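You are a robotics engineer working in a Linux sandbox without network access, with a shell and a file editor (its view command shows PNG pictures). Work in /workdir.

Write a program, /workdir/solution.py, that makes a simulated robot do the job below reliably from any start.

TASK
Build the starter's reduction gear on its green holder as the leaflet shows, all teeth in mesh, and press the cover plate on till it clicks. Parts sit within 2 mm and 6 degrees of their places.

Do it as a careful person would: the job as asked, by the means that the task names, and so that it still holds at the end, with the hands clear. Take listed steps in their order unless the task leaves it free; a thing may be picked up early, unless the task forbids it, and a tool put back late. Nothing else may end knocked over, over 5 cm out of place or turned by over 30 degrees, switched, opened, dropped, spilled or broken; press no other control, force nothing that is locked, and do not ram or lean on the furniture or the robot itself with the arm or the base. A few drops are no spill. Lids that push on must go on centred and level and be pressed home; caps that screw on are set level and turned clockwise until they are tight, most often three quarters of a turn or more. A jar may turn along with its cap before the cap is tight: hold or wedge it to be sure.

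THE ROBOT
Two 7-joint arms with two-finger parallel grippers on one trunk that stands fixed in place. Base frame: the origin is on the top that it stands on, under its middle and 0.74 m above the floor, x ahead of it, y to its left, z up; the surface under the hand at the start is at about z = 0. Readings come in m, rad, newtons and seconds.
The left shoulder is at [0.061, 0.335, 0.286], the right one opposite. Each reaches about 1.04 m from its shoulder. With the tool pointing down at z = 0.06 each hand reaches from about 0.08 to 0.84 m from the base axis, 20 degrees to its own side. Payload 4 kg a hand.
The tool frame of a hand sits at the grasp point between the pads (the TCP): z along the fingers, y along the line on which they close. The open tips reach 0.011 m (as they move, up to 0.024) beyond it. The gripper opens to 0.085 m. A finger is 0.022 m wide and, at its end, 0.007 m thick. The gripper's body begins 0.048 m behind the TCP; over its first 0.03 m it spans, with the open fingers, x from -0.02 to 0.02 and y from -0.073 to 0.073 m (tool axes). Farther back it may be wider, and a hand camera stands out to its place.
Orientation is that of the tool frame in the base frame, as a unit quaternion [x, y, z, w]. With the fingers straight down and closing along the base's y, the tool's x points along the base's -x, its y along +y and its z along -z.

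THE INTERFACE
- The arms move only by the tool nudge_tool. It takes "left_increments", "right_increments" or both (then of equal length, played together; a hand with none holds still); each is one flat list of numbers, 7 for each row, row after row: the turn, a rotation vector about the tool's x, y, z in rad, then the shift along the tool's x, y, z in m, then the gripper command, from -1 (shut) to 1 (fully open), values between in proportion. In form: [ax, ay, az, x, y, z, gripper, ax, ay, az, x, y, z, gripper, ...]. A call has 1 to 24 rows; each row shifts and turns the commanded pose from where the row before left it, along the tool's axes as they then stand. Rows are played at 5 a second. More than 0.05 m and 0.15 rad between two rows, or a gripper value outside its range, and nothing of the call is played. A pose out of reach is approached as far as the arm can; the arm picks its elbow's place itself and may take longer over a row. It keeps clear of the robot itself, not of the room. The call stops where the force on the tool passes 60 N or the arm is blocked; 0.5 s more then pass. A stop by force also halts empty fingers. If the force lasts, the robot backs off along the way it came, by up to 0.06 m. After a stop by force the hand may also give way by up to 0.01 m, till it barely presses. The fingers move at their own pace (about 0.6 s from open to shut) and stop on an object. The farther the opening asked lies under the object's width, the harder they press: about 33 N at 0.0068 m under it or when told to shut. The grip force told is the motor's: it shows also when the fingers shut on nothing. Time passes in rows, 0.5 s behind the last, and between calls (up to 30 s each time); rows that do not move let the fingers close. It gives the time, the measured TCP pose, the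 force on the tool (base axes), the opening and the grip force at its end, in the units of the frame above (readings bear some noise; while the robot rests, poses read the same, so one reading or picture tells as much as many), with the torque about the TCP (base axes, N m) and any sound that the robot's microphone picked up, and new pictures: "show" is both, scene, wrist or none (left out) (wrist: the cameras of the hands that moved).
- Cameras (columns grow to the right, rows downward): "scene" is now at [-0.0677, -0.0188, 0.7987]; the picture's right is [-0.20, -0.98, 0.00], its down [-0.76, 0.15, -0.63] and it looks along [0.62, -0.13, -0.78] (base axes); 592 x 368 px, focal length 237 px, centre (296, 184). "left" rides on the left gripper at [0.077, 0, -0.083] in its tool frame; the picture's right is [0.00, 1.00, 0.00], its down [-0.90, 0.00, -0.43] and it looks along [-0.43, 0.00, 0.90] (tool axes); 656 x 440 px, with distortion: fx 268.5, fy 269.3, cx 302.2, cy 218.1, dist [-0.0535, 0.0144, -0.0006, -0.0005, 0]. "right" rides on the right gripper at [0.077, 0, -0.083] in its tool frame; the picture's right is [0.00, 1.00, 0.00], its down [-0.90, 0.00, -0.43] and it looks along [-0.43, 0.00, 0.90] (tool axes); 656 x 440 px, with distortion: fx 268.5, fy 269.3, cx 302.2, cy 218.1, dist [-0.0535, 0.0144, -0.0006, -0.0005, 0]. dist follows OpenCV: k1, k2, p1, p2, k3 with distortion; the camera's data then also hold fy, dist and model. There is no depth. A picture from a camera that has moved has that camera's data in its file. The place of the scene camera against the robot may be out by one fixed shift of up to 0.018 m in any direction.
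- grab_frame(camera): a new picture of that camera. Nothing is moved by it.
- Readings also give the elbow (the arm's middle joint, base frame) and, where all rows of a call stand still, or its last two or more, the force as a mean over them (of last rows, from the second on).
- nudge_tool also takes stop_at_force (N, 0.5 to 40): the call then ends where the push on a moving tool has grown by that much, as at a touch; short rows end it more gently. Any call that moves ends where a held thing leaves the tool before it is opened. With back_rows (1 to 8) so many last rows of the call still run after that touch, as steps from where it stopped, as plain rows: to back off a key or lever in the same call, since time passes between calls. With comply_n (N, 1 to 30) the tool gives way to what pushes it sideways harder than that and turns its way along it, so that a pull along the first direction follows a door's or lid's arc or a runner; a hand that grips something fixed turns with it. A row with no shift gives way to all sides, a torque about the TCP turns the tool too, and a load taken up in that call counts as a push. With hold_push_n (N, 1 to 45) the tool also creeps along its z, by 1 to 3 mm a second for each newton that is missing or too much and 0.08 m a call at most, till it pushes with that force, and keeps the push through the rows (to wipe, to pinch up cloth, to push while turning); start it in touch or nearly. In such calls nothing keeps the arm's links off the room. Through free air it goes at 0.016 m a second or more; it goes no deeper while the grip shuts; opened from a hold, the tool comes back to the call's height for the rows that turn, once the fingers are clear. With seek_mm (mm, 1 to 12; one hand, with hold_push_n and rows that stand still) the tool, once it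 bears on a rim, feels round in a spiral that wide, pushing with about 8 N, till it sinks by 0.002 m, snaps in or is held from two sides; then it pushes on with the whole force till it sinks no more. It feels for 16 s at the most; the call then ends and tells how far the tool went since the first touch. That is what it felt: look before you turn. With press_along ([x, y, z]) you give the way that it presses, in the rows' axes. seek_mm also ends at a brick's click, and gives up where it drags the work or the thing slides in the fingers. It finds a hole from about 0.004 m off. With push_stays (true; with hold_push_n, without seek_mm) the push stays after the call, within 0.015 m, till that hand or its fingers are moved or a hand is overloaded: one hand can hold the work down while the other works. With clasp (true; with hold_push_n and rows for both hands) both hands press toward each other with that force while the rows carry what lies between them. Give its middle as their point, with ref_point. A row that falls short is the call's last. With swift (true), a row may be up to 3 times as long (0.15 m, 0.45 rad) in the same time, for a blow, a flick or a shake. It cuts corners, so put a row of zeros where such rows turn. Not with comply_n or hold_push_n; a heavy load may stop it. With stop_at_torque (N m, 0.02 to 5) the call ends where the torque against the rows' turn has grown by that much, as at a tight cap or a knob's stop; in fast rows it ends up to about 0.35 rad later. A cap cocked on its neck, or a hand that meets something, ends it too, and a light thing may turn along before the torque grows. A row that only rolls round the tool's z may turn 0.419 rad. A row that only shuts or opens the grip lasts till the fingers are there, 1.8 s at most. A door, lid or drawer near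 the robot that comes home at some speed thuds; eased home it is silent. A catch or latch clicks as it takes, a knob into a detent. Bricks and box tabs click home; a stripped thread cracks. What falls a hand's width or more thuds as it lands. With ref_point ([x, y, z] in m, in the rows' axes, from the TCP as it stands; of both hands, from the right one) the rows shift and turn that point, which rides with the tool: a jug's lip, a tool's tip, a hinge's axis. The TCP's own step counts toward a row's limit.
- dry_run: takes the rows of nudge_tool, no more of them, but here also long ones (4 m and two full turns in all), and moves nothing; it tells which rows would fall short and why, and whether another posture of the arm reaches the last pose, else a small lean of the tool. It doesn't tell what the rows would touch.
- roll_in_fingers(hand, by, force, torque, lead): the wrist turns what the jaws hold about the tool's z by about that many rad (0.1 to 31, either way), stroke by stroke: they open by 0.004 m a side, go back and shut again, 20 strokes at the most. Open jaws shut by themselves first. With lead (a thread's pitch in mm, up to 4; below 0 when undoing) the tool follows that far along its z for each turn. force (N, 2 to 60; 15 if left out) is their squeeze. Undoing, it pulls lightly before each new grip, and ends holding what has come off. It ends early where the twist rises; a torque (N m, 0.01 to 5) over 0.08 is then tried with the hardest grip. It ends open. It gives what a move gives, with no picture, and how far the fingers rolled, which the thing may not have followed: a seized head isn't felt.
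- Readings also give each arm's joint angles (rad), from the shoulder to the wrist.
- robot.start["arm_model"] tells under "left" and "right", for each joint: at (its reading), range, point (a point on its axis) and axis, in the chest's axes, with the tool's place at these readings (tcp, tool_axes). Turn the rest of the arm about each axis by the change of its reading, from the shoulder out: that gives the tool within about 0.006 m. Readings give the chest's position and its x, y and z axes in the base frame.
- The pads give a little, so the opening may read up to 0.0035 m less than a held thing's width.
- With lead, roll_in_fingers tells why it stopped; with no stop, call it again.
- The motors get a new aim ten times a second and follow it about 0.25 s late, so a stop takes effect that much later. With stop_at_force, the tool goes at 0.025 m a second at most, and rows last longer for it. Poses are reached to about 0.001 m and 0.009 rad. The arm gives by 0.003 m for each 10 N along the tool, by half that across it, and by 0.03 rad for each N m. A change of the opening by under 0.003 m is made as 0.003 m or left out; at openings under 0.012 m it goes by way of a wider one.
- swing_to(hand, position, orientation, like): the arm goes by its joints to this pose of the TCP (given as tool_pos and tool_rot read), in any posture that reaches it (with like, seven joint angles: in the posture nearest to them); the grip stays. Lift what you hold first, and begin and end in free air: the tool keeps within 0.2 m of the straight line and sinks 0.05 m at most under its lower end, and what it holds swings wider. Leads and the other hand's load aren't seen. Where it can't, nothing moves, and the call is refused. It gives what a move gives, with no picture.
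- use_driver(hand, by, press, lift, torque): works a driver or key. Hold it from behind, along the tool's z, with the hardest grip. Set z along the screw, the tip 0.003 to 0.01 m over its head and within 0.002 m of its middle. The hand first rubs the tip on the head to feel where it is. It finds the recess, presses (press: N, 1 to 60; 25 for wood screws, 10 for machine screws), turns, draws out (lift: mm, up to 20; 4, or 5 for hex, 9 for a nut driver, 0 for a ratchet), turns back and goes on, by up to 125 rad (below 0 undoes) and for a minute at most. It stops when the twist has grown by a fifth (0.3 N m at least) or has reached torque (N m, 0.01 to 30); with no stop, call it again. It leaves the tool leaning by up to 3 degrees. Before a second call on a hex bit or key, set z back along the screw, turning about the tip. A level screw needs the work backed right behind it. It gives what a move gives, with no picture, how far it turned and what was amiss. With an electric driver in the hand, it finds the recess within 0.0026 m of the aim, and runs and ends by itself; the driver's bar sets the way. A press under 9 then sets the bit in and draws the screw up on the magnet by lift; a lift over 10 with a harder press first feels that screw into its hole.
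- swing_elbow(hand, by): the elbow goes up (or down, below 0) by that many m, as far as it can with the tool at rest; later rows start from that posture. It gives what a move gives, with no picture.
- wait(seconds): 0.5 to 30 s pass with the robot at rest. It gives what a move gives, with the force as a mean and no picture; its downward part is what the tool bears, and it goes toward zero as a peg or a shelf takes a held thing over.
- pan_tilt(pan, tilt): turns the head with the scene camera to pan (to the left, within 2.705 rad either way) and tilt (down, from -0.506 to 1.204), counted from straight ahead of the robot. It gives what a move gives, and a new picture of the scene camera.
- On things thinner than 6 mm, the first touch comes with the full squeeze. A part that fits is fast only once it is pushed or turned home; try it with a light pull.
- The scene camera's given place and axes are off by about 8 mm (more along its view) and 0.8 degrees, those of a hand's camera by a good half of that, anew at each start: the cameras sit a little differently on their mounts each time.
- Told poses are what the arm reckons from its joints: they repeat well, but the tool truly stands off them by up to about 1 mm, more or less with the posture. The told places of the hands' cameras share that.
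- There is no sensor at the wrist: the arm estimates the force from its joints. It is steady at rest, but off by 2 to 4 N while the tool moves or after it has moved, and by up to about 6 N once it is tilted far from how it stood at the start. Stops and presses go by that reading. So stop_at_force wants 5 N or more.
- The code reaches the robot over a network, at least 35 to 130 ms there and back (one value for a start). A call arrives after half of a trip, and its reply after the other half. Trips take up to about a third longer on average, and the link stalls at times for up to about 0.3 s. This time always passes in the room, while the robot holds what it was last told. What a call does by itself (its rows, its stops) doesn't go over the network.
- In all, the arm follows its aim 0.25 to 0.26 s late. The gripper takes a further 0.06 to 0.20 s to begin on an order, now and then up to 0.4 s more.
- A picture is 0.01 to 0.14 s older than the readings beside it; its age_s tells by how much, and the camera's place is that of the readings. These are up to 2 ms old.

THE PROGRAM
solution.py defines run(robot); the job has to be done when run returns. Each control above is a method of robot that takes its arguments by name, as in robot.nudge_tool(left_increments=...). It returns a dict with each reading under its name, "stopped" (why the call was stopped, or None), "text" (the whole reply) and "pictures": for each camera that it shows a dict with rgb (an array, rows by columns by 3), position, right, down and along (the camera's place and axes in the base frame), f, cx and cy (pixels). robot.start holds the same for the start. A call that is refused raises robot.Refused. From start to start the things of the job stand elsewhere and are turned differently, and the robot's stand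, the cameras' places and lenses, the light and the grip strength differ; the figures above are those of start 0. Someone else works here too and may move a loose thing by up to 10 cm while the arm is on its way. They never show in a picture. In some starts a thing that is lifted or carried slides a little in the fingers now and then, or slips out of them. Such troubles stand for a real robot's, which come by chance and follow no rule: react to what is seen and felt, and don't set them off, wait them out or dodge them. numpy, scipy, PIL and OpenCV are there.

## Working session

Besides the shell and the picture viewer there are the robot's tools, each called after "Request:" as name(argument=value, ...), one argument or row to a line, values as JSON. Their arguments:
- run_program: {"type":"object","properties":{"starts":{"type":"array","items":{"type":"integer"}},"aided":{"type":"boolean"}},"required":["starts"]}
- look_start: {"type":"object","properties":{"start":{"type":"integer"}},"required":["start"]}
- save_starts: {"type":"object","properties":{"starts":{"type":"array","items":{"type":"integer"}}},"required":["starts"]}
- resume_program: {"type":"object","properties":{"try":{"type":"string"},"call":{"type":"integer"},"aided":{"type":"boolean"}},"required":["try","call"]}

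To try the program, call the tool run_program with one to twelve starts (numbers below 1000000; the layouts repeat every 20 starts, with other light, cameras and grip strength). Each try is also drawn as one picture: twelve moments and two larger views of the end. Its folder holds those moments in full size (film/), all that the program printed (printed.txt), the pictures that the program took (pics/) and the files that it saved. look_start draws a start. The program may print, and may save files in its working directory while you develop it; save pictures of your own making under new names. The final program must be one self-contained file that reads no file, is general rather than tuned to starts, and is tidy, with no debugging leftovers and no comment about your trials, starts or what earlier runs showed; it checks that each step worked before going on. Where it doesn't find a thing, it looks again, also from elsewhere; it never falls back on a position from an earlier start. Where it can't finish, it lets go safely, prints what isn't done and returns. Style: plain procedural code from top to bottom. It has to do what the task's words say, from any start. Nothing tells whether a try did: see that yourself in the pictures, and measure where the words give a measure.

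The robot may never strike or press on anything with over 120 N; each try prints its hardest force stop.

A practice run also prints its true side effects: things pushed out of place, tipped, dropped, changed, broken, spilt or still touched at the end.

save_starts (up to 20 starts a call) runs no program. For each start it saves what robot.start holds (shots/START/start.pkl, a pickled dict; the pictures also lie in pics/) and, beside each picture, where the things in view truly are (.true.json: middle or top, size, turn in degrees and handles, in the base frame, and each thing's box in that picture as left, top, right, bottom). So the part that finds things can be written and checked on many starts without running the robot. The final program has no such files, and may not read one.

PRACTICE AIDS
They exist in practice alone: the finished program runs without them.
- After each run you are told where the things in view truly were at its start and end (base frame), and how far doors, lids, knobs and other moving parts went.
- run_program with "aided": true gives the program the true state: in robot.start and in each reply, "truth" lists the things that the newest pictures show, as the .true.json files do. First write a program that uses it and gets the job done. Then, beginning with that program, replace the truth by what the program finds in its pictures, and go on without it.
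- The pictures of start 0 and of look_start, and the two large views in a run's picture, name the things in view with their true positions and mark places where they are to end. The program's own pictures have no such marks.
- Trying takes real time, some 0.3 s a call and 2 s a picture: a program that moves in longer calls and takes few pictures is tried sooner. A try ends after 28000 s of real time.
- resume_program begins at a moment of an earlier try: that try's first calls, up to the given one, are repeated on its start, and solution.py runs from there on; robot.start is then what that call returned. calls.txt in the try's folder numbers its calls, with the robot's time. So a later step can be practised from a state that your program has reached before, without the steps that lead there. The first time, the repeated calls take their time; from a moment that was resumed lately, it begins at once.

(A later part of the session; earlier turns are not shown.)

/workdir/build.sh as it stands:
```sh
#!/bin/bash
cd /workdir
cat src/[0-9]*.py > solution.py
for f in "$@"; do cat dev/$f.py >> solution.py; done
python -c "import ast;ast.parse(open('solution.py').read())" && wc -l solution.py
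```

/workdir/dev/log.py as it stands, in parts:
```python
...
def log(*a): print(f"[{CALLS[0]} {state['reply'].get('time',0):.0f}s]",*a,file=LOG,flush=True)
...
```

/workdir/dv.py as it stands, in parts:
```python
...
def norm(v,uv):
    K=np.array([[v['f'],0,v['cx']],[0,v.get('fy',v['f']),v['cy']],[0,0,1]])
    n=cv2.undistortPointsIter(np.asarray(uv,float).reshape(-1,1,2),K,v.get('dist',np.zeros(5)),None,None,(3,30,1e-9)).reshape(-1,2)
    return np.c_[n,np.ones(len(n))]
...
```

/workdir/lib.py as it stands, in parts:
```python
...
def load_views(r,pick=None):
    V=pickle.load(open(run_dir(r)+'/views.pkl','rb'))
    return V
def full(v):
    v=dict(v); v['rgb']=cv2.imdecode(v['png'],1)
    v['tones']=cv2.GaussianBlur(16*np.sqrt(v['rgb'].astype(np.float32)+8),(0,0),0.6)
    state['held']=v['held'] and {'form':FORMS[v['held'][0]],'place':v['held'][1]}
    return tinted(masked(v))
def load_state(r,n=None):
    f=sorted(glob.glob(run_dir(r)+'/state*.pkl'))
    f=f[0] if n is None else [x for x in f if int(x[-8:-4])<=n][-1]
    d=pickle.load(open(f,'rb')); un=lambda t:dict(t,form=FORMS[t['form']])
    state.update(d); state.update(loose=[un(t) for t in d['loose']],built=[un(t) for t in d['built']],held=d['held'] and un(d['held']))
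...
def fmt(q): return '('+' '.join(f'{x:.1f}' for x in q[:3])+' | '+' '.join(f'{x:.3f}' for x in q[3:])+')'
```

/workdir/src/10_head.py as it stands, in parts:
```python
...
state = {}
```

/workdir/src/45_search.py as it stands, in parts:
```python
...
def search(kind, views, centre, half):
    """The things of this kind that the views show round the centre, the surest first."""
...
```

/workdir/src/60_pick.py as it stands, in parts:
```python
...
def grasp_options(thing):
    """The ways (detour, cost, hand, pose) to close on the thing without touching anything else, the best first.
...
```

```bash
cd /workdir && grep -v "move grasp\|choose\|press_home" runs/025_start0/log.txt | cut -c1-200 | sed 's/np.float64//; s/ 0.000 0.000)/)/g'
```

```text
[85 173s]  revisit carrier (504.0 295.5 -0.4 | 1.717) -> ('carrier', '(504.5 296.2 -0.4 | 1.653)', (0.82))
[89 192s]   refine 1 (0.5 0.3 0.6 | 0.030) 0.78
[89 192s]   refine 2 (0.0 0.0 -0.0 | 0.003) 0.76
[93 198s]  grasp None w 51.8 (0.1 0.0 -79.3 | -2.094 -0.000 -0.001)
[95 201s]  gear True (357.1 -39.8 -0.5 | 0.000) pin 0.000
[95 201s]   inhand (-0.5 -0.3 0.1 | 0.033 -0.011 -0.000) 0.63
[103 213s]    move insert l (357.8 -39.3 113.9 | 3.839 -0.005 -0.004) e (0.5 0.3 0.6 | -0.000 -0.004 -0.004) F [-1.1, 0.6, -0.1] w 51.8 {'stop_at_force': 6}  
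[103 213s]  insert True (0.5 0.3 24.1 | -0.000 -0.004 -0.004)
[110 222s]  press True
[110 222s] BUILT carrier True real 222
[113 228s]  revisit damper (227.4 -89.5 0.1 | 2.845) -> ('damper', '(226.8 -90.1 -0.5 | 2.929)', (0.67))
[117 237s]   refine 1 (0.1 -0.7 0.1 | -0.016) 0.86
[117 237s]   refine 2 (0.2 -0.2 -0.4 | -0.015) 0.71
[121 243s]  grasp None w 8.3 (-0.2 -0.0 -32.4 | 1.571 0.000 0.003)
[123 246s]  gear True (357.3 -39.7 -0.7 | 0.001) pin 0.000
[123 246s]   inhand (-0.0 -0.0 -0.0 | 0.007 0.007 -0.000) 0.9
[129 252s]    move insert l (314.4 -40.2 117.2 | 1.568 -0.003 0.006) e (0.1 -0.5 0.3 | -0.004 -0.000 0.006) F [0.1, 0.4, -0.4] w 8.3 {'stop_at_force': 6}  
[129 252s]  insert True (0.1 -0.5 7.4 | -0.004 -0.000 0.006)
[136 260s]  press True
[136 260s] BUILT damper True real 275
[139 263s]  revisit damper (202.7 79.8 -0.5 | 0.387) -> ('damper', '(201.4 79.3 -0.5 | 0.376)', (0.78))
[143 271s]   refine 1 (-0.1 -0.7 0.0 | -0.006) 0.9
[143 271s]   refine 2 (-0.1 -0.2 -0.6 | 0.005) 0.8
[147 277s]  grasp None w 8.3 (0.5 0.0 -32.5 | -1.571 0.000 0.002)
[149 280s]  gear True (357.2 -39.7 -0.8 | 0.001) pin 0.000
[149 280s]   inhand (-0.1 -0.0 -0.5 | 0.009 -0.007 -0.021) 0.63
[154 285s]    move insert l (378.2 -77.5 116.3 | 0.526 0.004 0.001) e (-0.1 -0.4 -0.4 | 0.001 0.002 0.001) F [1.0, 0.9, 0.4] w 8.3 {'stop_at_force': 6}  
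[154 285s]  insert True (-0.1 -0.4 6.5 | 0.001 0.002 0.001)
[161 294s]  press True
[161 294s] BUILT damper True real 323
[164 297s]  revisit damper (266.4 -311.1 0.1 | 2.976) -> ('damper', '(260.8 -310.9 -0.5 | 2.988)', (0.74))
[168 306s]   refine 1 (-0.3 -0.6 -0.0 | -0.009) 0.88
[168 306s]   refine 2 (-0.1 -0.1 -0.6 | -0.002) 0.79
[172 312s]  grasp None w 8.3 (0.3 0.0 -32.7 | 1.571 0.000 -0.000)
[174 315s]  gear True (357.6 -40.2 -0.6 | 0.002) pin 0.000
[174 315s]   inhand (0.4 0.0 0.5 | 0.010 0.011 -0.006) 0.87
[179 320s]    move insert l (378.8 -3.0 116.4 | 2.618 -0.004 0.001) e (-0.5 0.1 -0.5 | -0.002 -0.004 0.001) F [0.1, 0.7, 2.4] w 8.3 {'stop_at_force': 6}  
[179 320s]  insert True (-0.5 0.1 6.3 | -0.002 -0.004 0.001)
[186 328s]  press True
[186 328s] BUILT damper True real 371
[189 333s]  revisit ring (467.3 56.0 0.3 | 0.943) -> ('ring', '(468.2 55.4 0.1 | 0.944)', (0.89))
[193 339s]   refine 1 (-0.9 -0.7 -0.4 | -0.005) 0.84
[193 339s]   refine 2 (-0.3 -0.1 -1.1 | -0.001) 0.77
[197 346s]  grasp None w 70.4 (-0.0 -0.0 -26.0 | 0.000 0.001 -0.000)
[199 347s]  gear True (357.4 -40.2 -0.5 | 0.002) pin 0.000
[199 347s]   inhand (-0.8 0.1 1.2 | -0.002 0.012 -0.004) 0.8
[204 352s]    move insert l (356.7 -40.8 111.0 | 1.049 0.002 -0.003) e (-0.7 -0.6 2.3 | -0.000 0.003 -0.003) F [0.6, -1.5, 1.2] w 70.4 {'stop_at_force': 6} row 8 (left hand): the force on the tool cha
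[205 362s]    bear_down insert l (356.8 -40.5 108.3 | 1.038 -0.002 -0.001) e (0.1 0.3 -2.7 | -0.011 -0.004 0.002) F [-1.1, -1.6, 2.7] w 70.4 {'hold_push_n': 8, 'seek_mm': 3} row 6 (left hand): it sank
[205 362s]  insert True (-0.6 -0.3 4.9 | -0.011 -0.001 -0.001)
[212 370s]  press True
[212 370s] BUILT ring True real 466
[215 373s]  revisit bush (370.2 -157.8 -0.5 | -0.062) -> ('bush', '(370.2 -158.0 -0.5 | 0.238)', (0.9))
[219 380s]   refine 1 (-0.2 -0.2 -0.0 | 0.056) 0.89
[219 380s]   refine 2 (-0.0 -0.1 -0.4 | 0.021) 0.89
[223 386s]  grasp None w 10.9 (-0.1 -0.0 -31.4 | -0.698 0.001 -0.001)
[225 388s]  gear True (357.1 -39.6 -0.7 | 0.002) pin -0.315
[225 388s]   inhand (0.8 -0.3 -1.1 | 0.000 0.054 -0.063) 0.83
[232 396s]    move insert l (375.0 -45.0 116.7 | 1.047 0.001 -0.002) e (0.0 0.4 -0.1 | 0.000 0.003 -0.002) F [0.9, 0.6, 0.2] w 10.9 {'stop_at_force': 6}  
[232 396s]  insert True (0.0 0.4 9.0 | 0.000 0.003 -0.002)
[239 405s]  press True
[239 405s] BUILT bush True real 516
[242 408s]  revisit bush (322.3 -183.2 -0.5 | 0.041) -> ('bush', '(322.1 -183.3 -0.5 | -0.065)', (0.92))
[246 414s]   refine 1 (-0.1 0.0 -0.0 | -0.090) 0.92
[246 414s]   refine 2 (-0.1 0.0 -0.0 | -0.036) 0.91
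[250 420s]  grasp None w 10.9 (-0.2 0.0 -31.4 | -1.396)
[252 423s]  gear True (357.3 -39.8 -0.3 | 0.002) pin -0.293
[252 423s]   inhand (1.0 0.2 -1.9 | 0.000 0.048 -0.077) 0.79
[259 431s]    move insert l (353.4 -21.1 116.7 | 1.391 -0.000 -0.003) e (0.3 0.3 -0.5 | -0.005 -0.000 -0.003) F [-0.4, 0.9, 3.6] w 10.9 {'stop_at_force': 6}  
[259 431s]  insert True (0.3 0.3 8.6 | -0.005 -0.000 -0.003)
[266 440s]  press True
[266 440s] BUILT bush True real 571
[269 444s]  revisit bush (193.8 -180.4 0.1 | 0.114) -> ('bush', '(193.5 -181.5 -0.5 | 0.272)', (0.92))
[273 450s]   refine 1 (-0.2 -0.3 -0.0 | 0.067) 0.88
[273 450s]   refine 2 (-0.1 -0.0 -0.3 | 0.033) 0.89
[277 457s]  grasp None w 10.9 (-0.1 -0.0 -31.5 | -1.396 -0.000 0.000)
[279 459s]  gear True (357.2 -39.9 -0.5 | 0.002) pin -0.310
[279 459s]   inhand (1.1 -0.1 -1.6 | -0.000 0.011 -0.060) 0.9
[285 466s]    move insert l (343.1 -52.7 116.5 | 1.744 0.003 0.003) e (-0.2 -0.3 -0.5 | -0.002 0.002 0.003) F [-0.4, 0.9, 0.5] w 10.9 {'stop_at_force': 6}  
[285 466s]  insert True (-0.2 -0.3 8.5 | -0.002 0.002 0.003)
[292 475s]  press True
[292 475s] BUILT bush True real 624
[295 478s]  revisit planet (406.0 -189.4 -0.5 | 0.179) -> ('planet', '(406.2 -190.3 -0.5 | -0.173)', (0.99))
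[299 485s]   refine 1 (-0.2 0.1 0.2 | 0.002) 0.86
[299 485s]   refine 2 (-0.1 0.1 0.2 | -0.003) 0.85
[303 491s]  grasp None w 24.3 (-0.3 -0.0 -31.7 | -2.094 -0.002 -0.003)
[305 494s]  gear True (357.4 -39.6 -0.7 | 0.002) pin -0.303
[305 494s]   inhand (-3.4 0.2 5.2 | -0.000 0.025 0.061) 0.98
[311 502s]    move insert l (375.1 -44.9 116.5 | 2.078 -0.003 0.002) e (-0.1 0.1 0.1 | -0.002 -0.000 0.002) F [0.7, 2.2, 1.4] w 24.3 {'stop_at_force': 6}  
[311 502s]  insert True (-0.1 0.1 8.5 | -0.002 -0.000 0.002)
[318 511s]  press True
[318 511s] BUILT planet True real 681
[321 514s]  revisit planet (467.4 -48.3 -0.5 | 0.115) -> ('planet', '(468.2 -48.3 -0.5 | -0.103)', (0.97))
[325 521s]   refine 1 (-0.5 0.1 0.2 | 0.011) 0.86
[325 521s]   refine 2 (0.0 0.1 0.1 | 0.152) 0.82
[329 528s]  grasp None w 24.3 (-0.0 -0.0 -31.4 | -2.793 0.003 0.001)
[331 531s]  gear True (357.5 -39.7 -0.3 | 0.003) pin -0.309
[331 531s]   inhand (-3.5 0.2 5.5 | -0.000 0.039 0.024) 0.98
[336 537s]    move insert l (353.4 -21.4 116.7 | 2.792 0.005 0.003) e (0.1 -0.1 -0.2 | 0.001 0.001 0.003) F [-1.1, 1.2, 1.4] w 24.3 {'stop_at_force': 6}  
[336 537s]  insert True (0.1 -0.1 8.5 | 0.001 0.001 0.003)
[343 546s]  press True
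[343 546s] BUILT planet True real 734
[346 549s]  revisit planet (243.8 -254.4 -0.5 | -0.071) -> ('planet', '(243.7 -254.8 -0.5 | -0.032)', (0.97))
[350 556s]   refine 1 (-0.5 -0.0 0.2 | 0.001) 0.86
[350 556s]   refine 2 (-0.1 -0.0 0.6 | -0.000) 0.91
[354 562s]  grasp None w 24.3 (-0.1 0.0 -32.1 | -2.793 0.004 0.001)
[356 565s]  gear True (357.3 -39.6 -0.4 | 0.002) pin -0.275
[356 565s]   inhand (-2.9 0.2 4.5 | -0.000 0.061 0.028) 0.99
[363 573s]    move insert l (343.7 -52.6 116.9 | 2.735 0.004 0.007) e (0.0 0.0 0.2 | 0.002 -0.000 0.007) F [-0.5, 1.5, 0.5] w 24.3 {'stop_at_force': 6}  
[363 573s]  insert True (0.0 0.0 8.3 | 0.002 -0.000 0.007)
[372 585s]  press True
[372 585s] BUILT planet True real 811
[375 588s]  revisit sun (460.9 144.1 -0.5 | 0.012) -> ('sun', '(463.1 143.5 -0.5 | 0.047)', (0.62))
[379 592s]   refine 1 (1.0 -0.1 0.0 | 0.017) 0.75
[379 592s]   refine 2 (-0.0 -0.1 -0.7 | -0.077) 0.63
[383 599s]  grasp None w 11.5 (-0.0 0.0 -109.3 | -2.793 0.001 0.000)
[385 601s]  gear True (357.3 -39.8 -0.3 | 0.002) pin -0.275
[385 601s]   inhand (1.1 -0.5 2.8 | -0.000 0.033 0.020) 0.86
[391 607s]    move insert l (357.7 -39.6 134.1 | 2.792 0.000 0.002) e (0.5 0.1 5.6 | -0.001 -0.000 0.002) F [0.8, 0.0, 3.9] w 11.5 {'stop_at_force': 6} row 6 (left hand): the force on the tool changed
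[392 611s]    bear_down insert l (357.9 -40.7 122.1 | 2.792 -0.002 -0.002) e (0.2 -1.1 -12.0 | 0.000 -0.003 -0.004) F [-1.2, 0.6, -0.3] w 11.5 {'hold_push_n': 8, 'seek_mm': 3} row 6 (left hand): it sa
[392 611s]  insert True (0.7 -1.0 -0.9 | -0.001 -0.003 -0.002)
[399 619s]  press True
[399 619s] BUILT sun True real 885
[406 632s]  revisit cover (462.4 -366.1 0.1 | 0.002) -> ('cover', '(463.0 -366.6 0.1 | 0.132)', (0.92))
[410 638s]   refine 1 (0.8 0.2 -0.0 | -0.099) 0.81
[410 638s]   refine 2 (0.1 0.0 -1.2 | 0.003) 0.85
[414 645s]  grasp None w 31.7 (0.1 -0.0 -29.5 | 3.142 0.002 0.000)
[416 648s]  gear True (357.5 -38.7 0.2 | 0.002) pin -0.275
[416 648s]   inhand (0.4 0.3 -0.6 | -0.000 -0.006 0.023) 0.72
[421 654s]    move insert r (358.1 -39.0 127.8 | -2.792 0.000 -0.002) e (0.5 -0.3 0.1 | 0.001 -0.002 -0.002) F [-0.4, 0.9, 0.6] w 31.7 {'stop_at_force': 6}  
[421 654s]  insert True (0.5 -0.3 6.1 | 0.001 -0.002 -0.002)
[422 656s]    move click_on r (358.0 -38.5 121.6 | -2.792) e (0.4 0.2 2.9 | 0.001 -0.002 0.000) F [-0.2, -0.5, 5.2] w 31.7 {'stop_at_force': 6}  
[423 657s]    move click_on r (358.0 -38.7 121.6 | -2.794) e (0.4 0.0 2.9 | -0.001 -0.002 0.000) F [-0.2, -0.1, 1.8] w 31.7 {'stop_at_force': 6} row 4 (right hand): the force on the tool c
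[424 659s]    bear_down click_on r (358.2 -38.5 121.5 | -2.792 0.002 0.000) e (0.2 0.2 -0.1 | 0.002 0.002 0.000) F [-2.3, -2.3, 14.1] w 31.7 {'hold_push_n': 15}  
[425 661s]    bear_down click_on r (358.4 -38.5 118.0 | -2.792 0.004 -0.001) e (0.2 0.0 -3.5 | -0.000 0.002 -0.002) F [-4.4, -4.3, 22.5] w 31.7 {'hold_push_n': 25}  snap
[427 664s]    move withdraw r (358.2 -38.8 133.1 | -2.792 0.002 -0.002) e (-0.2 -0.3 -9.9 | 0.000 -0.002 -0.000) F [0.1, 0.6, -0.2] w 39.0 {}  
[428 664s] BUILT cover True real 982
```

View /workdir/runs/025_start0/film.png

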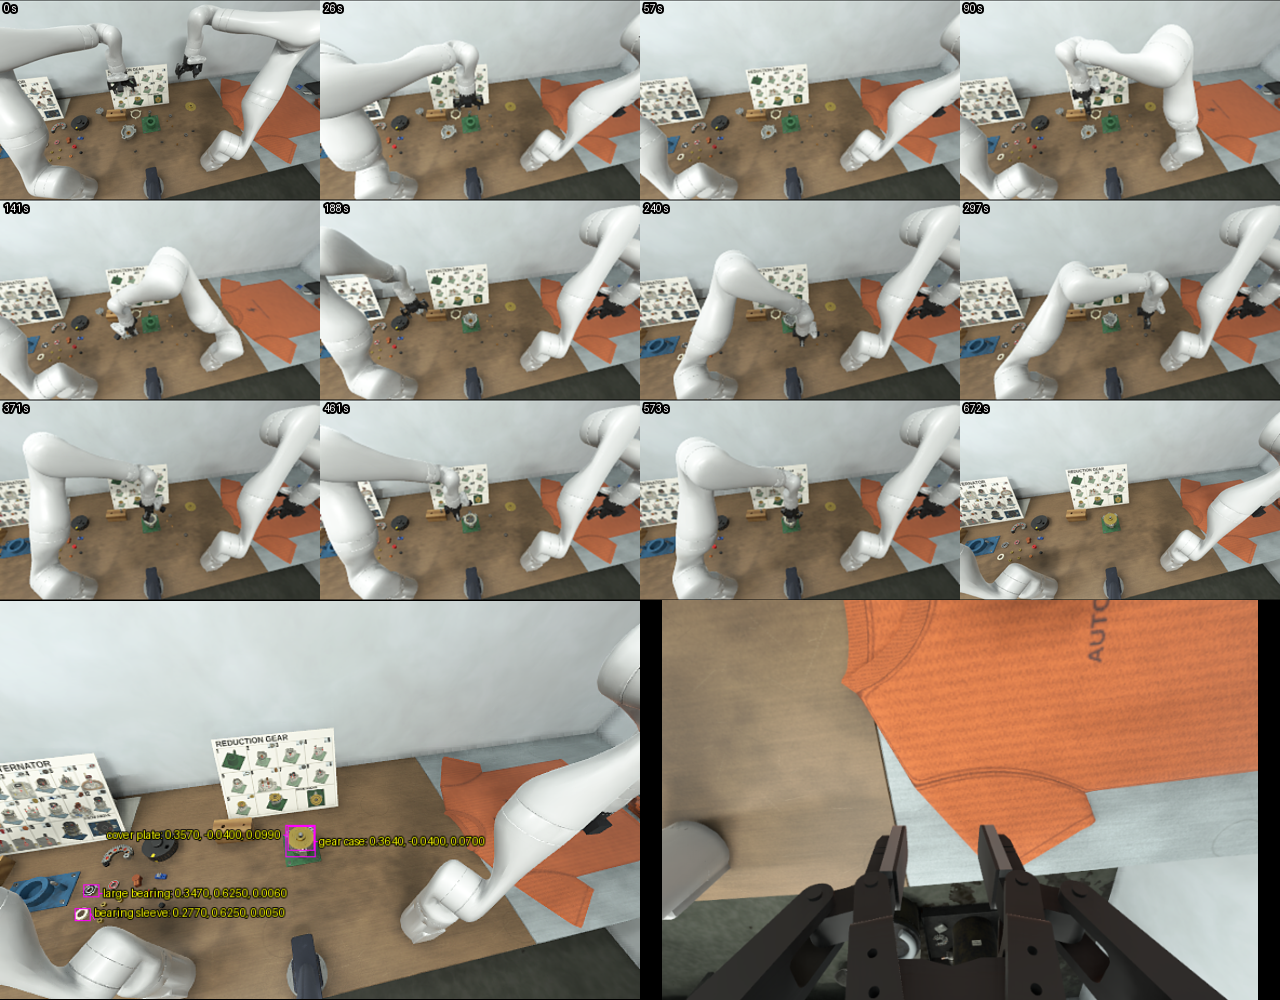

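```bash
cd /workdir && cat > t6.py <<'E'
from lib import *
import cProfile,pstats
V=load_views('025'); load_state('024',78)
state['at work']='left'
def T(n,f):
    t=time.process_time(); r=f(); print(n,'%.2f'%(time.process_time()-t)); return r
pr=cProfile.Profile(); pr.enable()
for n,k in ((85,'carrier'),(113,'damper'),(189,'ring'),(215,'bush'),(295,'planet'),(375,'sun'),(406,'cover')):
    v=T('full',lambda:full([v for v in V if v['n']==n][0]))
    th=min([t for t in state['loose'] if t['form']['kind']==k],key=lambda t:np.linalg.norm(t['place'][:2]-v['eye'][:2]))
    T('opt '+k,lambda:grasp_options(th))
    r=T('search '+k,lambda:search(k,[v],th['place'],130)); print([(fmt(t['place']),round(t['sure'],2)) for t in r])
pr.disable(); pstats.Stats(pr).sort_stats('cumtime').print_stats(22)
E
python t6.py | cut -c1-190 | grep -v "^$"; ls pics | head -50
```

```text
full 0.04
opt carrier 0.63
search carrier 14.25
[('(504.5 296.2 -0.4 | 1.653 0.000 0.000)', np.float64(0.82))]
full 0.03
opt damper 0.09
search damper 3.59
[('(226.8 -90.1 -0.5 | 2.929 0.000 0.000)', np.float64(0.67))]
full 0.03
opt ring 0.29
search ring 0.48
[('(468.2 55.4 0.1 | 0.944 0.000 0.000)', np.float64(0.89))]
full 0.03
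opt bush 0.80
search bush 0.20
[('(370.2 -158.0 -0.5 | 0.238 0.000 0.000)', np.float64(0.9))]
full 0.03
opt planet 0.79
search planet 0.59
[('(406.2 -190.3 -0.5 | -0.157 0.000 0.000)', np.float64(0.99))]
full 0.03
opt sun 0.88
search sun 0.19
[('(463.1 143.5 -0.5 | 0.047 0.000 0.000)', np.float64(0.62))]
full 0.03
opt cover 0.54
search cover 0.13
[('(463.0 -366.6 0.1 | 0.132 0.000 0.000)', np.float64(0.92))]
         4444093 function calls (4436728 primitive calls) in 24.004 seconds
   Ordered by: cumulative time
   List reduced from 359 to 22 due to restriction <22>
   ncalls  tottime  percall  cumtime  percall filename:lineno(function)
       21    0.001    0.000   24.003    1.143 /workdir/t6.py:5(T)
        7    0.000    0.000   19.752    2.822 /workdir/t6.py:12(<lambda>)
        7    0.003    0.000   19.752    2.822 /workdir/src/45_search.py:96(search)
       43    0.026    0.001   19.528    0.454 /workdir/src/45_search.py:84(pin_down)
       43    0.036    0.001   11.123    0.259 /workdir/src/30_vision.py:154(match)
     2913    0.161    0.000   10.001    0.003 {built-in method builtins.sum}
     4636    9.687    0.002    9.687    0.002 {filter2D}
     6918    0.034    0.000    9.670    0.001 /workdir/src/30_vision.py:161(<genexpr>)
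8698/3986    0.006    0.000    8.003    0.002 {built-in method builtins.max}
      141    0.002    0.000    8.001    0.057 /workdir/src/45_search.py:92(<genexpr>)
       98    0.002    0.000    7.998    0.082 /workdir/src/45_search.py:70(refine)
      110    0.017    0.000    7.996    0.073 /workdir/src/30_vision.py:86(fit)
    18242    0.317    0.000    4.900    0.000 /workdir/src/30_vision.py:100(softened)
a.png
b.png
l0.png
l1.png
l2.png
left.png
right.png
s.png
scenes0.png
scenes1.png
```

```bash
cd /workdir && ./build.sh log
```

```text
1232 solution.py
```

Request:
run_program(
  starts=[1,8,9,18],
  aided=true,
)

```text
start 1: the program ran to its end; ended at 1833 s after 948 calls; force stops 0; side effects: none; picture: runs/026_start1/film.png
truly, at the start (base frame, m): gear case middle [0.18, 0.183, 0.022], turned 150.0 degrees; planet carrier middle [0.212, -0.004, 0.04], turned 59.0 degrees; ring gear middle [0.321, 0.269, 0.007], turned -98.0 degrees; sun gear middle [0.462, 0.161, 0.08], turned -91.0 degrees; gear damper middle [0.339, 0.166, 0.007], turned 83.0 degrees; planet bush middle [0.309, 0.092, 0.006], turned 163.0 degrees; planet gear middle [0.227, -0.251, 0.006], turned 38.0 degrees; gear damper middle [0.477, -0.059, 0.007], turned -94.0 degrees; planet bush middle [0.289, -0.289, 0.006], turned 58.0 degrees; planet gear middle [0.356, -0.137, 0.006], turned 19.0 degrees; planet bush middle [0.455, -0.231, 0.006], turned 30.0 degrees; planet gear middle [0.311, -0.202, 0.006], turned -24.0 degrees; cover plate middle [0.409, -0.369, 0.007], turned 88.0 degrees; wooden shaft block middle [0.462, 0.2, 0.032], turned -91.0 degrees; gear leaflet middle [0.619, -0.023, 0.133], turned -94.0 degrees; end cover middle [0.462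, 0.435, 0.024], turned -100.0 degrees
truly, at the end (base frame, m): gear case middle [0.364, -0.04, 0.07], turned -90.0 degrees; planet carrier middle [0.357, -0.041, 0.051], turned -53.0 degrees; ring gear middle [0.352, -0.04, 0.085], turned -91.0 degrees; sun gear middle [0.462, 0.161, 0.08], turned -91.0 degrees; gear damper middle [0.314, -0.04, 0.085], turned 180.0 degrees; planet gear middle [0.359, -0.059, 0.083], turned 46.0 degrees; planet bush middle [0.34, -0.033, 0.083], turned 38.0 degrees; planet gear middle [0.34, -0.033, 0.083], turned -8.0 degrees; gear damper middle [0.378, -0.004, 0.085], turned 60.0 degrees; planet bush middle [0.372, -0.029, 0.083], turned 33.0 degrees; planet gear middle [0.369, -0.035, 0.09], turned 17.0 degrees; cover plate middle [0.409, -0.369, 0.007], turned 88.0 degrees; bearing sleeve middle [0.277, 0.625, 0.005], turned -90.0 degrees; housing nut middle [0.245, 0.565, 0.006], turned -90.0 degrees; large bearing middle [0.347, 0.625, 0.006], turned -90.0 degrees; housing nut middle [0.249, 0.52, 0.006], turned -90.0 degrees
Not done, still to be built in: sun, cover

start 8: the program ran to its end; ended at 724 s after 330 calls; force stops 0; side effects: none; picture: runs/026_start8/film.png
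truly, at the start (base frame, m): gear case middle [0.242, 0.154, 0.022], turned -129.0 degrees; planet carrier middle [0.422, 0.016, 0.018], turned -169.0 degrees; ring gear middle [0.177, 0.32, 0.007], turned -126.0 degrees; sun gear middle [0.427, 0.241, 0.08], turned -81.0 degrees; gear damper middle [0.464, -0.296, 0.007], turned 173.0 degrees; planet bush middle [0.399, -0.102, 0.006], turned 150.0 degrees; planet gear middle [0.172, -0.163, 0.006], turned -97.0 degrees; gear damper middle [0.407, 0.087, 0.007], turned 109.0 degrees; planet bush middle [0.243, -0.095, 0.006], turned 74.0 degrees; planet gear middle [0.208, -0.211, 0.006], turned -163.0 degrees; gear damper middle [0.328, -0.353, 0.007], turned -144.0 degrees; planet bush middle [0.382, -0.239, 0.006], turned 155.0 degrees; planet gear middle [0.322, -0.1, 0.006], turned 152.0 degrees; cover plate middle [0.133, -0.069, 0.007], turned -11.0 degrees; gear leaflet middle [0.581, 0.01, 0.133], turned -90.0 degrees; wooden shaft block middle [0.42, 0.28, 0.032], turned -81.0 degrees
truly, at the end (base frame, m): gear case middle [0.314, 0.01, 0.07], turned -89.0 degrees; planet carrier middle [0.422, 0.016, 0.018], turned -169.0 degrees; ring gear middle [0.177, 0.32, 0.007], turned -126.0 degrees; sun gear middle [0.427, 0.241, 0.08], turned -81.0 degrees; planet bush middle [0.399, -0.102, 0.006], turned 150.0 degrees; planet gear middle [0.172, -0.163, 0.006], turned -97.0 degrees; gear damper middle [0.407, 0.087, 0.007], turned 109.0 degrees; planet bush middle [0.243, -0.095, 0.006], turned 74.0 degrees; planet gear middle [0.208, -0.211, 0.006], turned -163.0 degrees; planet bush middle [0.382, -0.239, 0.006], turned 155.0 degrees; planet gear middle [0.322, -0.1, 0.006], turned 152.0 degrees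; cover plate middle [0.133, -0.069, 0.007], turned -11.0 degrees; bearing sleeve middle [0.227, 0.675, 0.005], turned -90.0 degrees; large bearing middle [0.297, 0.675, 0.006], turned -90.0 degrees; small bearing middle [0.302, 0.61, 0.004], turned -90.0 degrees; brush box middle [0.3, 0.538, 0.01], turned -75.0 degrees
Not done, still to be built in: carrier, damper, damper, damper, ring, bush, bush, bush, planet, planet, planet, sun, cover

start 9: the program ran to its end; ended at 810 s after 363 calls; force stops 0; side effects: none; picture: runs/026_start9/film.png
truly, at the start (base frame, m): gear case middle [0.135, 0.025, 0.022], turned 172.0 degrees; planet carrier middle [0.368, 0.278, 0.043], turned -132.0 degrees; ring gear middle [0.172, 0.255, 0.007], turned -99.0 degrees; sun gear middle [0.337, 0.169, 0.08], turned -97.0 degrees; gear damper middle [0.471, 0.12, 0.007], turned 107.0 degrees; planet bush middle [0.422, 0.125, 0.006], turned -70.0 degrees; planet gear middle [0.264, -0.202, 0.006], turned 70.0 degrees; gear damper middle [0.492, 0.067, 0.007], turned -41.0 degrees; planet bush middle [0.162, -0.339, 0.006], turned 131.0 degrees; planet gear middle [0.414, 0.083, 0.006], turned 58.0 degrees; gear damper middle [0.372, 0.063, 0.007], turned 9.0 degrees; planet bush middle [0.261, -0.158, 0.006], turned -29.0 degrees; planet gear middle [0.228, -0.254, 0.006], turned -142.0 degrees; cover plate middle [0.401, -0.218, 0.007], turned 21.0 degrees; wooden shaft block middle [0.341, 0.209, 0.032], turned -97.0 degrees; gear leaflet middle [0.626, -0.036, 0.133], turned -89.0 degrees
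truly, at the end (base frame, m): gear case middle [0.362, -0.038, 0.078], turned -92.0 degrees; planet carrier middle [0.358, -0.04, 0.058], turned -149.0 degrees; ring gear middle [0.172, 0.255, 0.007], turned -99.0 degrees; sun gear middle [0.337, 0.169, 0.08], turned -98.0 degrees; gear damper middle [0.471, 0.12, 0.007], turned 107.0 degrees; planet bush middle [0.422, 0.125, 0.006], turned -70.0 degrees; planet gear middle [0.264, -0.202, 0.006], turned 70.0 degrees; planet bush middle [0.162, -0.339, 0.006], turned 131.0 degrees; planet gear middle [0.414, 0.083, 0.006], turned 58.0 degrees; planet gear middle [0.228, -0.254, 0.006], turned -142.0 degrees; cover plate middle [0.401, -0.218, 0.007], turned 21.0 degrees; bearing sleeve middle [0.277, 0.625, 0.005], turned -90.0 degrees; large bearing middle [0.347, 0.625, 0.006], turned -90.0 degrees; small bearing middle [0.352, 0.56, 0.004], turned -90.0 degrees; brush box middle [0.35, 0.488, 0.01], turned -75.0 degrees; terminal bush middle [0.297, 0.44, 0.012], turned -90.0 degrees
Not done, still to be built in: carrier, damper, damper, damper, ring, bush, bush, bush, planet, planet, planet, sun, cover

start 18: the program ran to its end; ended at 881 s after 385 calls; force stops 0; side effects: none; picture: runs/026_start18/film.png
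truly, at the start (base frame, m): gear case middle [0.404, 0.206, 0.022], turned 167.0 degrees; planet carrier middle [0.339, 0.434, 0.04], turned 177.0 degrees; ring gear middle [0.613, 0.242, 0.007], turned 40.0 degrees; sun gear middle [0.498, 0.1, 0.08], turned -127.0 degrees; gear damper middle [0.248, 0.208, 0.007], turned -83.0 degrees; planet gear middle [0.292, -0.078, 0.006], turned -142.0 degrees; gear damper middle [0.215, 0.151, 0.007], turned -74.0 degrees; planet gear middle [0.227, -0.104, 0.006], turned 180.0 degrees; planet gear middle [0.406, -0.003, 0.006], turned -55.0 degrees; cover plate middle [-0.025, 0.182, 0.007], turned -122.0 degrees; gear leaflet middle [0.487, -0.119, 0.133], turned -134.0 degrees; wooden shaft block middle [0.522, 0.132, 0.032], turned -127.0 degrees; blue regulator middle [0.617, 0.402, 0.01], turned -147.0 degrees; terminal cap middle [0.535, 0.455, 0.008], turned -135.0 degrees; end cover middle [0.705, 0.334, 0.024], turned -145.0 degrees; terminal bush middle [0.592, 0.455, 0.012], turned -135.0 degrees
truly, at the end (base frame, m): gear case middle [0.297, 0.071, 0.077], turned -135.0 degrees; planet carrier middle [0.339, 0.434, 0.04], turned 177.0 degrees; ring gear middle [0.613, 0.242, 0.007], turned 40.0 degrees; sun gear middle [0.498, 0.1, 0.08], turned -127.0 degrees; planet gear middle [0.292, -0.078, 0.006], turned -142.0 degrees; planet bush middle [0.197, -0.171, 0.006], turned 9.0 degrees; planet gear middle [0.227, -0.104, 0.006], turned 180.0 degrees; gear damper middle [0.122, -0.181, 0.007], turned 14.0 degrees; planet gear middle [0.406, -0.003, 0.006], turned -55.0 degrees; cover plate middle [-0.025, 0.182, 0.007], turned -122.0 degrees; terminal cap middle [0.535, 0.455, 0.008], turned -135.0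 degrees; terminal nut middle [0.567, 0.501, 0.005], turned -135.0 degrees; terminal bush middle [0.592, 0.455, 0.012], turned -135.0 degrees; housing nut middle [0.614, 0.545, 0.006], turned -135.0 degrees; blue regulator middle [0.617, 0.402, 0.01], turned -147.0 degrees; housing nut middle [0.643, 0.58, 0.006], turned -135.0 degrees
Not done, still to be built in: case, carrier, damper, damper, damper, ring, bush, bush, bush, planet, planet, planet, sun, cover
```

```bash
cd /workdir; ls runs | tail -4
```

```text
026_start1
026_start18
026_start8
026_start9
```

```bash
cd /workdir && cat > lg.sh <<'E'
#!/bin/bash
# lg.sh RUN FROM TO [pattern to drop]
awk -v a=${2:-0} -v b=${3:-99999} '{n=substr($1,2)+0; if(n>=a&&n<=b)print}' /workdir/runs/$1/log.txt | grep -v "${4:-zzzz}" | sed "s/np.float64//; s/ -\?0.000 -\?0.000)/)/g; s/{'stop_at_force': \([0-9]*\)}/sf\1/; s/row [0-9]* (\(left\|right\) hand)://; s/the force on the tool changed by as much.*/TOUCH/; s/ [0-9]*s\] */] /; s/'//g" | cut -c1-${W:-190}
E
chmod +x lg.sh; grep -h BUILT runs/026_start*/log.txt | tr '\n' ';' | sed 's/BUILT//g'; echo; ./lg.sh 026_start18 0 110
```

```text
[77 174s]  case True real 249;[172 389s]  carrier True real 509;[198 428s]  damper True real 554;[223 465s]  damper True real 599;[248 499s]  damper True real 640;[273 533s]  ring True real 671;[300 570s]  bush True real 703;[330 627s]  bush True real 801;[364 692s]  bush True real 940;[395 750s]  planet True real 1031;[440 844s]  planet True real 1229;[576 1166s]  planet True real 2024;[946 1827s]  sun False real 2750;[383 847s]  case False real 1145;[74 163s]  case True real 208;[326 712s]  carrier False real 905;[77 172s]  case True real 241;[361 805s]  carrier False real 992;
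[47] STOCK {left: array([294.77,  73.05,  -1.08,  -0.78]), right: array([294.86,  72.75,  -0.72,  -0.78])} [520.26 133.28   0.     0.92] [416.79 -54.02   0.    -0.78]
[47] case(405,212)0.93 carrier(339,434)0.81 ring(609,246)0.88 bush(189,184)0.94 bush(198,-171)0.87 bush(35,92)0.85 planet(292,-78)0.99 planet(405,-3)0.97 planet(227,-104)0.99 sun(496,102)0.7
[48] choose case (right, (396.6 175.6 56.9 | -3.373), 0)
[50] revisit case (405.2 212.4 -0.6 | 4.481) -> (case, (405.3 212.6 -0.8 | 4.479), (0.92))
[51] choose case (right, (396.5 175.8 56.7 | -3.375), 0)
[54] move grasp r (396.9 176.1 81.6 | -3.376 0.002 -0.000) e (0.4 0.3 -0.1 | -0.001 0.002 -0.000) F [0.2, 0.3, 0.4] w 19.9 sf12  
[54] refine 1 (0.6 0.1 0.2 | -0.000) 0.85
[54] refine 2 (0.2 0.1 -0.1 | 0.001) 0.8
[55] move grasp r (397.4 175.8 56.2 | -3.378 0.002 -0.000) e (0.7 -0.1 -0.4 | -0.004 0.002 -0.000) F [0.3, 0.4, 1.8] w 19.9 sf9  
[58] grasp None w 7.9 (0.7 -37.8 -57.3 | 1.571 0.000 -0.002)
[60] gear True (294.9 73.0 -0.6 | -0.787) pin 0.000
[60] inhand (-1.0 -0.1 0.3 | -0.024 -0.000 0.001) 0.91
[64] move insert r (322.1 47.9 129.0 | -2.358 0.003 -0.003) e (0.1 1.3 2.3 | 0.000 0.001 -0.003) F [1.9, 0.5, 1.1] w 0.0 {}  the held thing left the tool; the commanded pose is now the 
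[67] move insert r (322.2 46.2 129.0 | -2.358 0.004 0.002) e (0.2 -0.4 22.8 | 0.000 0.002 0.002) F [2.1, -0.5, 1.3] w 0.0 sf6  TOUCH
[67] insert False (0.2 -0.4 24.3 | 0.000 0.002 0.002)
```

```bash
cd /workdir && echo S9; ./lg.sh 026_start9 47 135 "choose"; echo S8; ./lg.sh 026_start8 44 120
```

```text
S9
[49] STOCK {left: array([356.96, -39.93,  -1.18,  -0.  ]), right: array([356.39, -39.3 ,  -1.1 ,   0.  ])} [342.39 208.54   0.     1.44] [528.89 -36.41   0.     0.02]
[49] case(137,32)0.86 carrier(368,278)0.74 carrier-lying(108,19)0.51 ring(177,253)0.93 bush(261,-158)0.94 bush(421,126)0.80 bush(250,452)0.59 bush(163,-338)0.51 planet(413,83)0.99 planet(228
[53] revisit case (136.7 32.1 -0.4 | 4.564) -> (case, (136.0 32.8 -0.8 | 4.566), (0.91))
[57] move grasp r (173.9 35.6 81.2 | -1.487 -0.001 0.001) e (0.2 -0.1 -0.5 | 0.006 -0.001 0.001) F [0.2, 1.3, 1.3] w 19.6 sf12  
[57] refine 1 (0.1 -0.1 0.1 | -0.000) 0.87
[57] refine 2 (0.1 -0.0 0.0 | -0.001) 0.89
[58] move grasp r (173.4 35.5 56.3 | -1.497 -0.001 0.001) e (-0.4 -0.1 -0.4 | -0.004 -0.001 0.001) F [-0.7, 0.9, 0.2] w 19.6 sf9  
[61] grasp None w 8.0 (-0.0 -37.8 -57.2 | -0.224 0.001 -0.000)
[63] gear True (356.5 -39.1 -1.0 | 0.003) pin 0.000
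[63] inhand (0.2 -0.1 -0.1 | 0.010 0.000 0.001) 0.9
[70] move insert r (347.9 -2.4 104.9 | 0.229) e (-0.1 -0.1 -0.8 | 0.002 0.001 0.000) F [-0.7, -2.2, -0.5] w 8.0 sf6  
[70] insert True (-0.1 -0.1 0.7 | 0.002 0.001 0.000)
[74] move press_home r (356.4 -39.4 118.8 | 0.224 -0.000 0.002) e (-0.1 -0.3 -0.6 | -0.003 -0.000 0.002) F [1.6, 1.0, 0.8] w 70.4 sf8  
[75] move press_home r (356.5 -38.8 107.8 | 0.224) e (-0.0 0.3 4.4 | -0.003) F [-0.6, 0.1, 2.4] w 70.4 sf7  TOUCH
[77] press True
[77] BUILT case True real 241
[84] revisit carrier (367.8 278.4 -0.7 | 1.384) -> (carrier, (367.9 278.7 0.5 | 1.358), (0.77))
[88] move grasp l (367.2 279.0 97.4 | 4.152 -0.001 -0.003) e (-0.7 0.3 -0.9 | 0.002 -0.001 -0.003) F [0.4, -0.7, 0.0] w 64.4 sf12  
[88] refine 1 (0.7 0.4 -1.6 | 0.071) 0.43
[88] refine 2 (0.2 -0.0 -0.3 | 0.001) 0.61
[89] move grasp l (368.5 278.6 79.5 | 4.152 -0.001 -0.003) e (0.4 -0.1 -0.0 | 0.001 -0.001 -0.003) F [-0.7, -1.5, 1.0] w 64.4 sf9  
[92] grasp None w 51.6 (0.2 0.0 -79.6 | -2.793 -0.001 -0.000)
[94] gear True (357.0 -39.8 -0.8 | 0.002) pin 0.000
[94] inhand (3.3 0.6 1.6 | 0.041 0.057 0.013) 0.67
[100] move insert l (357.4 -38.6 145.1 | 3.844 0.002 0.001) e (0.2 1.0 32.1 | 0.004 0.003 0.001) F [-0.1, 0.2, -1.8] w 51.6 sf6  TOUCH
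[101] bear_down insert l (357.8 -39.4 106.9 | 3.861 -0.017 -0.000) e (0.4 -0.8 -38.2 | 0.017 -0.019 -0.001) F [-2.7, -0.7, 6.3] w 51.6 {hold_push_n: 8, seek_mm: 3}  
[101] insert True (0.6 0.2 17.1 | 0.021 -0.016 -0.000)
[103] move withdraw l (357.1 -38.6 128.2 | 3.872 -0.018 0.008) e (-0.7 0.8 -3.7 | 0.011 -0.001 0.008) F [-1.1, -0.9, 1.0] w 58.8 {}  
[106] move press_home l (357.3 -39.5 119.6 | 3.863 -0.001 -0.003) e (0.3 0.3 7.1 | 0.001 -0.001 -0.003) F [-0.4, -0.9, 0.0] w 0.0 sf8  TOUCH
[107] move press_home l (357.2 -40.4 119.7 | 3.863 0.001 -0.002) e (0.2 -0.6 23.2 | 0.001 0.001 -0.002) F [0.0, -1.5, 0.0] w 0.0 sf7  TOUCH
[108] bear_down press_home l (357.4 -42.6 118.5 | 3.863 -0.006 0.011) e (0.2 -2.2 -1.2 | -0.000 -0.007 0.012) F [-2.6, -0.8, 12.9] w 0.0 {hold_push_n: 15}  
[110] move withdraw l (357.2 -40.5 130.2 | 3.863 -0.004 -0.001) e (-0.2 2.1 -8.3 | 0.000 0.002 -0.012) F [0.1, -0.9, -1.3] w 0.0 {}  
[111] press False
[116] revisit carrier-lying (107.8 19.3 -1.2 | 4.340) -> None
S8
[48] STOCK {left: array([306.7 ,   9.89,  -0.55,  -0.  ]), right: array([306.8 ,   9.91,  -0.74,   0.  ])} [420.8  279.9    0.     1.72] [486.8   12.46   0.     0.  ]
[48] case(237,158)0.84 carrier-lying(432,11)0.71 carrier-lying(474,199)0.56 ring(181,317)0.81 bush(243,-95)0.88 bush(398,-102)0.87 bush(382,-238)0.87 planet(321,-99)0.99 planet(172,-163)0.97
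[49] choose case (right, (198.9 155.5 56.8 | -1.505), 0)
[51] revisit case (236.7 158.0 -0.6 | 5.602) -> (case, (236.5 158.3 -0.6 | 5.601), (0.91))
[52] choose case (right, (198.7 155.8 56.9 | -1.505), 0)
[55] move grasp r (198.9 155.9 81.8 | -1.509 -0.004 -0.002) e (0.2 0.1 -0.1 | -0.003 -0.004 -0.002) F [-0.6, -0.2, -0.2] w 20.0 sf12  
[55] refine 1 (-0.4 0.5 0.0 | 0.001) 0.87
[55] refine 2 (-0.1 0.1 -0.4 | 0.001) 0.84
[56] move grasp r (198.4 155.3 56.6 | -1.499 -0.001 -0.001) e (-0.3 -0.6 0.1 | 0.006 -0.001 -0.001) F [-1.0, -0.6, 0.4] w 20.0 sf9  
[59] grasp None w 8.0 (0.4 37.8 -57.6 | 0.824 0.001 0.001)
[61] gear True (306.9 9.8 -0.5 | -0.000) pin 0.000
[61] inhand (-1.1 0.1 0.2 | 0.022 0.001 0.002) 0.84
[67] move insert r (279.2 -16.1 105.8 | -0.825) e (0.3 -0.6 -0.8 | -0.002 0.001 -0.000) F [-1.4, -0.9, -1.5] w 8.0 sf6  
[67] insert True (0.3 -0.6 0.7 | -0.002 0.001 -0.000)
[71] move press_home r (307.2 9.7 119.9 | -0.823 -0.001 -0.002) e (0.3 -0.1 0.1 | 0.001 -0.001 -0.002) F [-1.6, 0.1, 0.7] w 70.5 sf8  
[72] move press_home r (307.4 10.5 108.0 | -0.823 -0.002 0.001) e (0.5 0.7 4.2 | 0.001 -0.002 0.001) F [-2.1, -0.7, 1.2] w 70.5 sf7  TOUCH
[74] press True
[74] BUILT case True real 208
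[75] choose carrier-lying (right, (441.3 6.0 38.2 | -0.452 0.300 -0.000), 2)
[77] revisit carrier-lying (431.6 10.7 -0.8 | 5.831) -> None
[77] choose carrier-lying None
[79] revisit carrier-lying (473.8 199.2 -0.6 | 1.855) -> None
```

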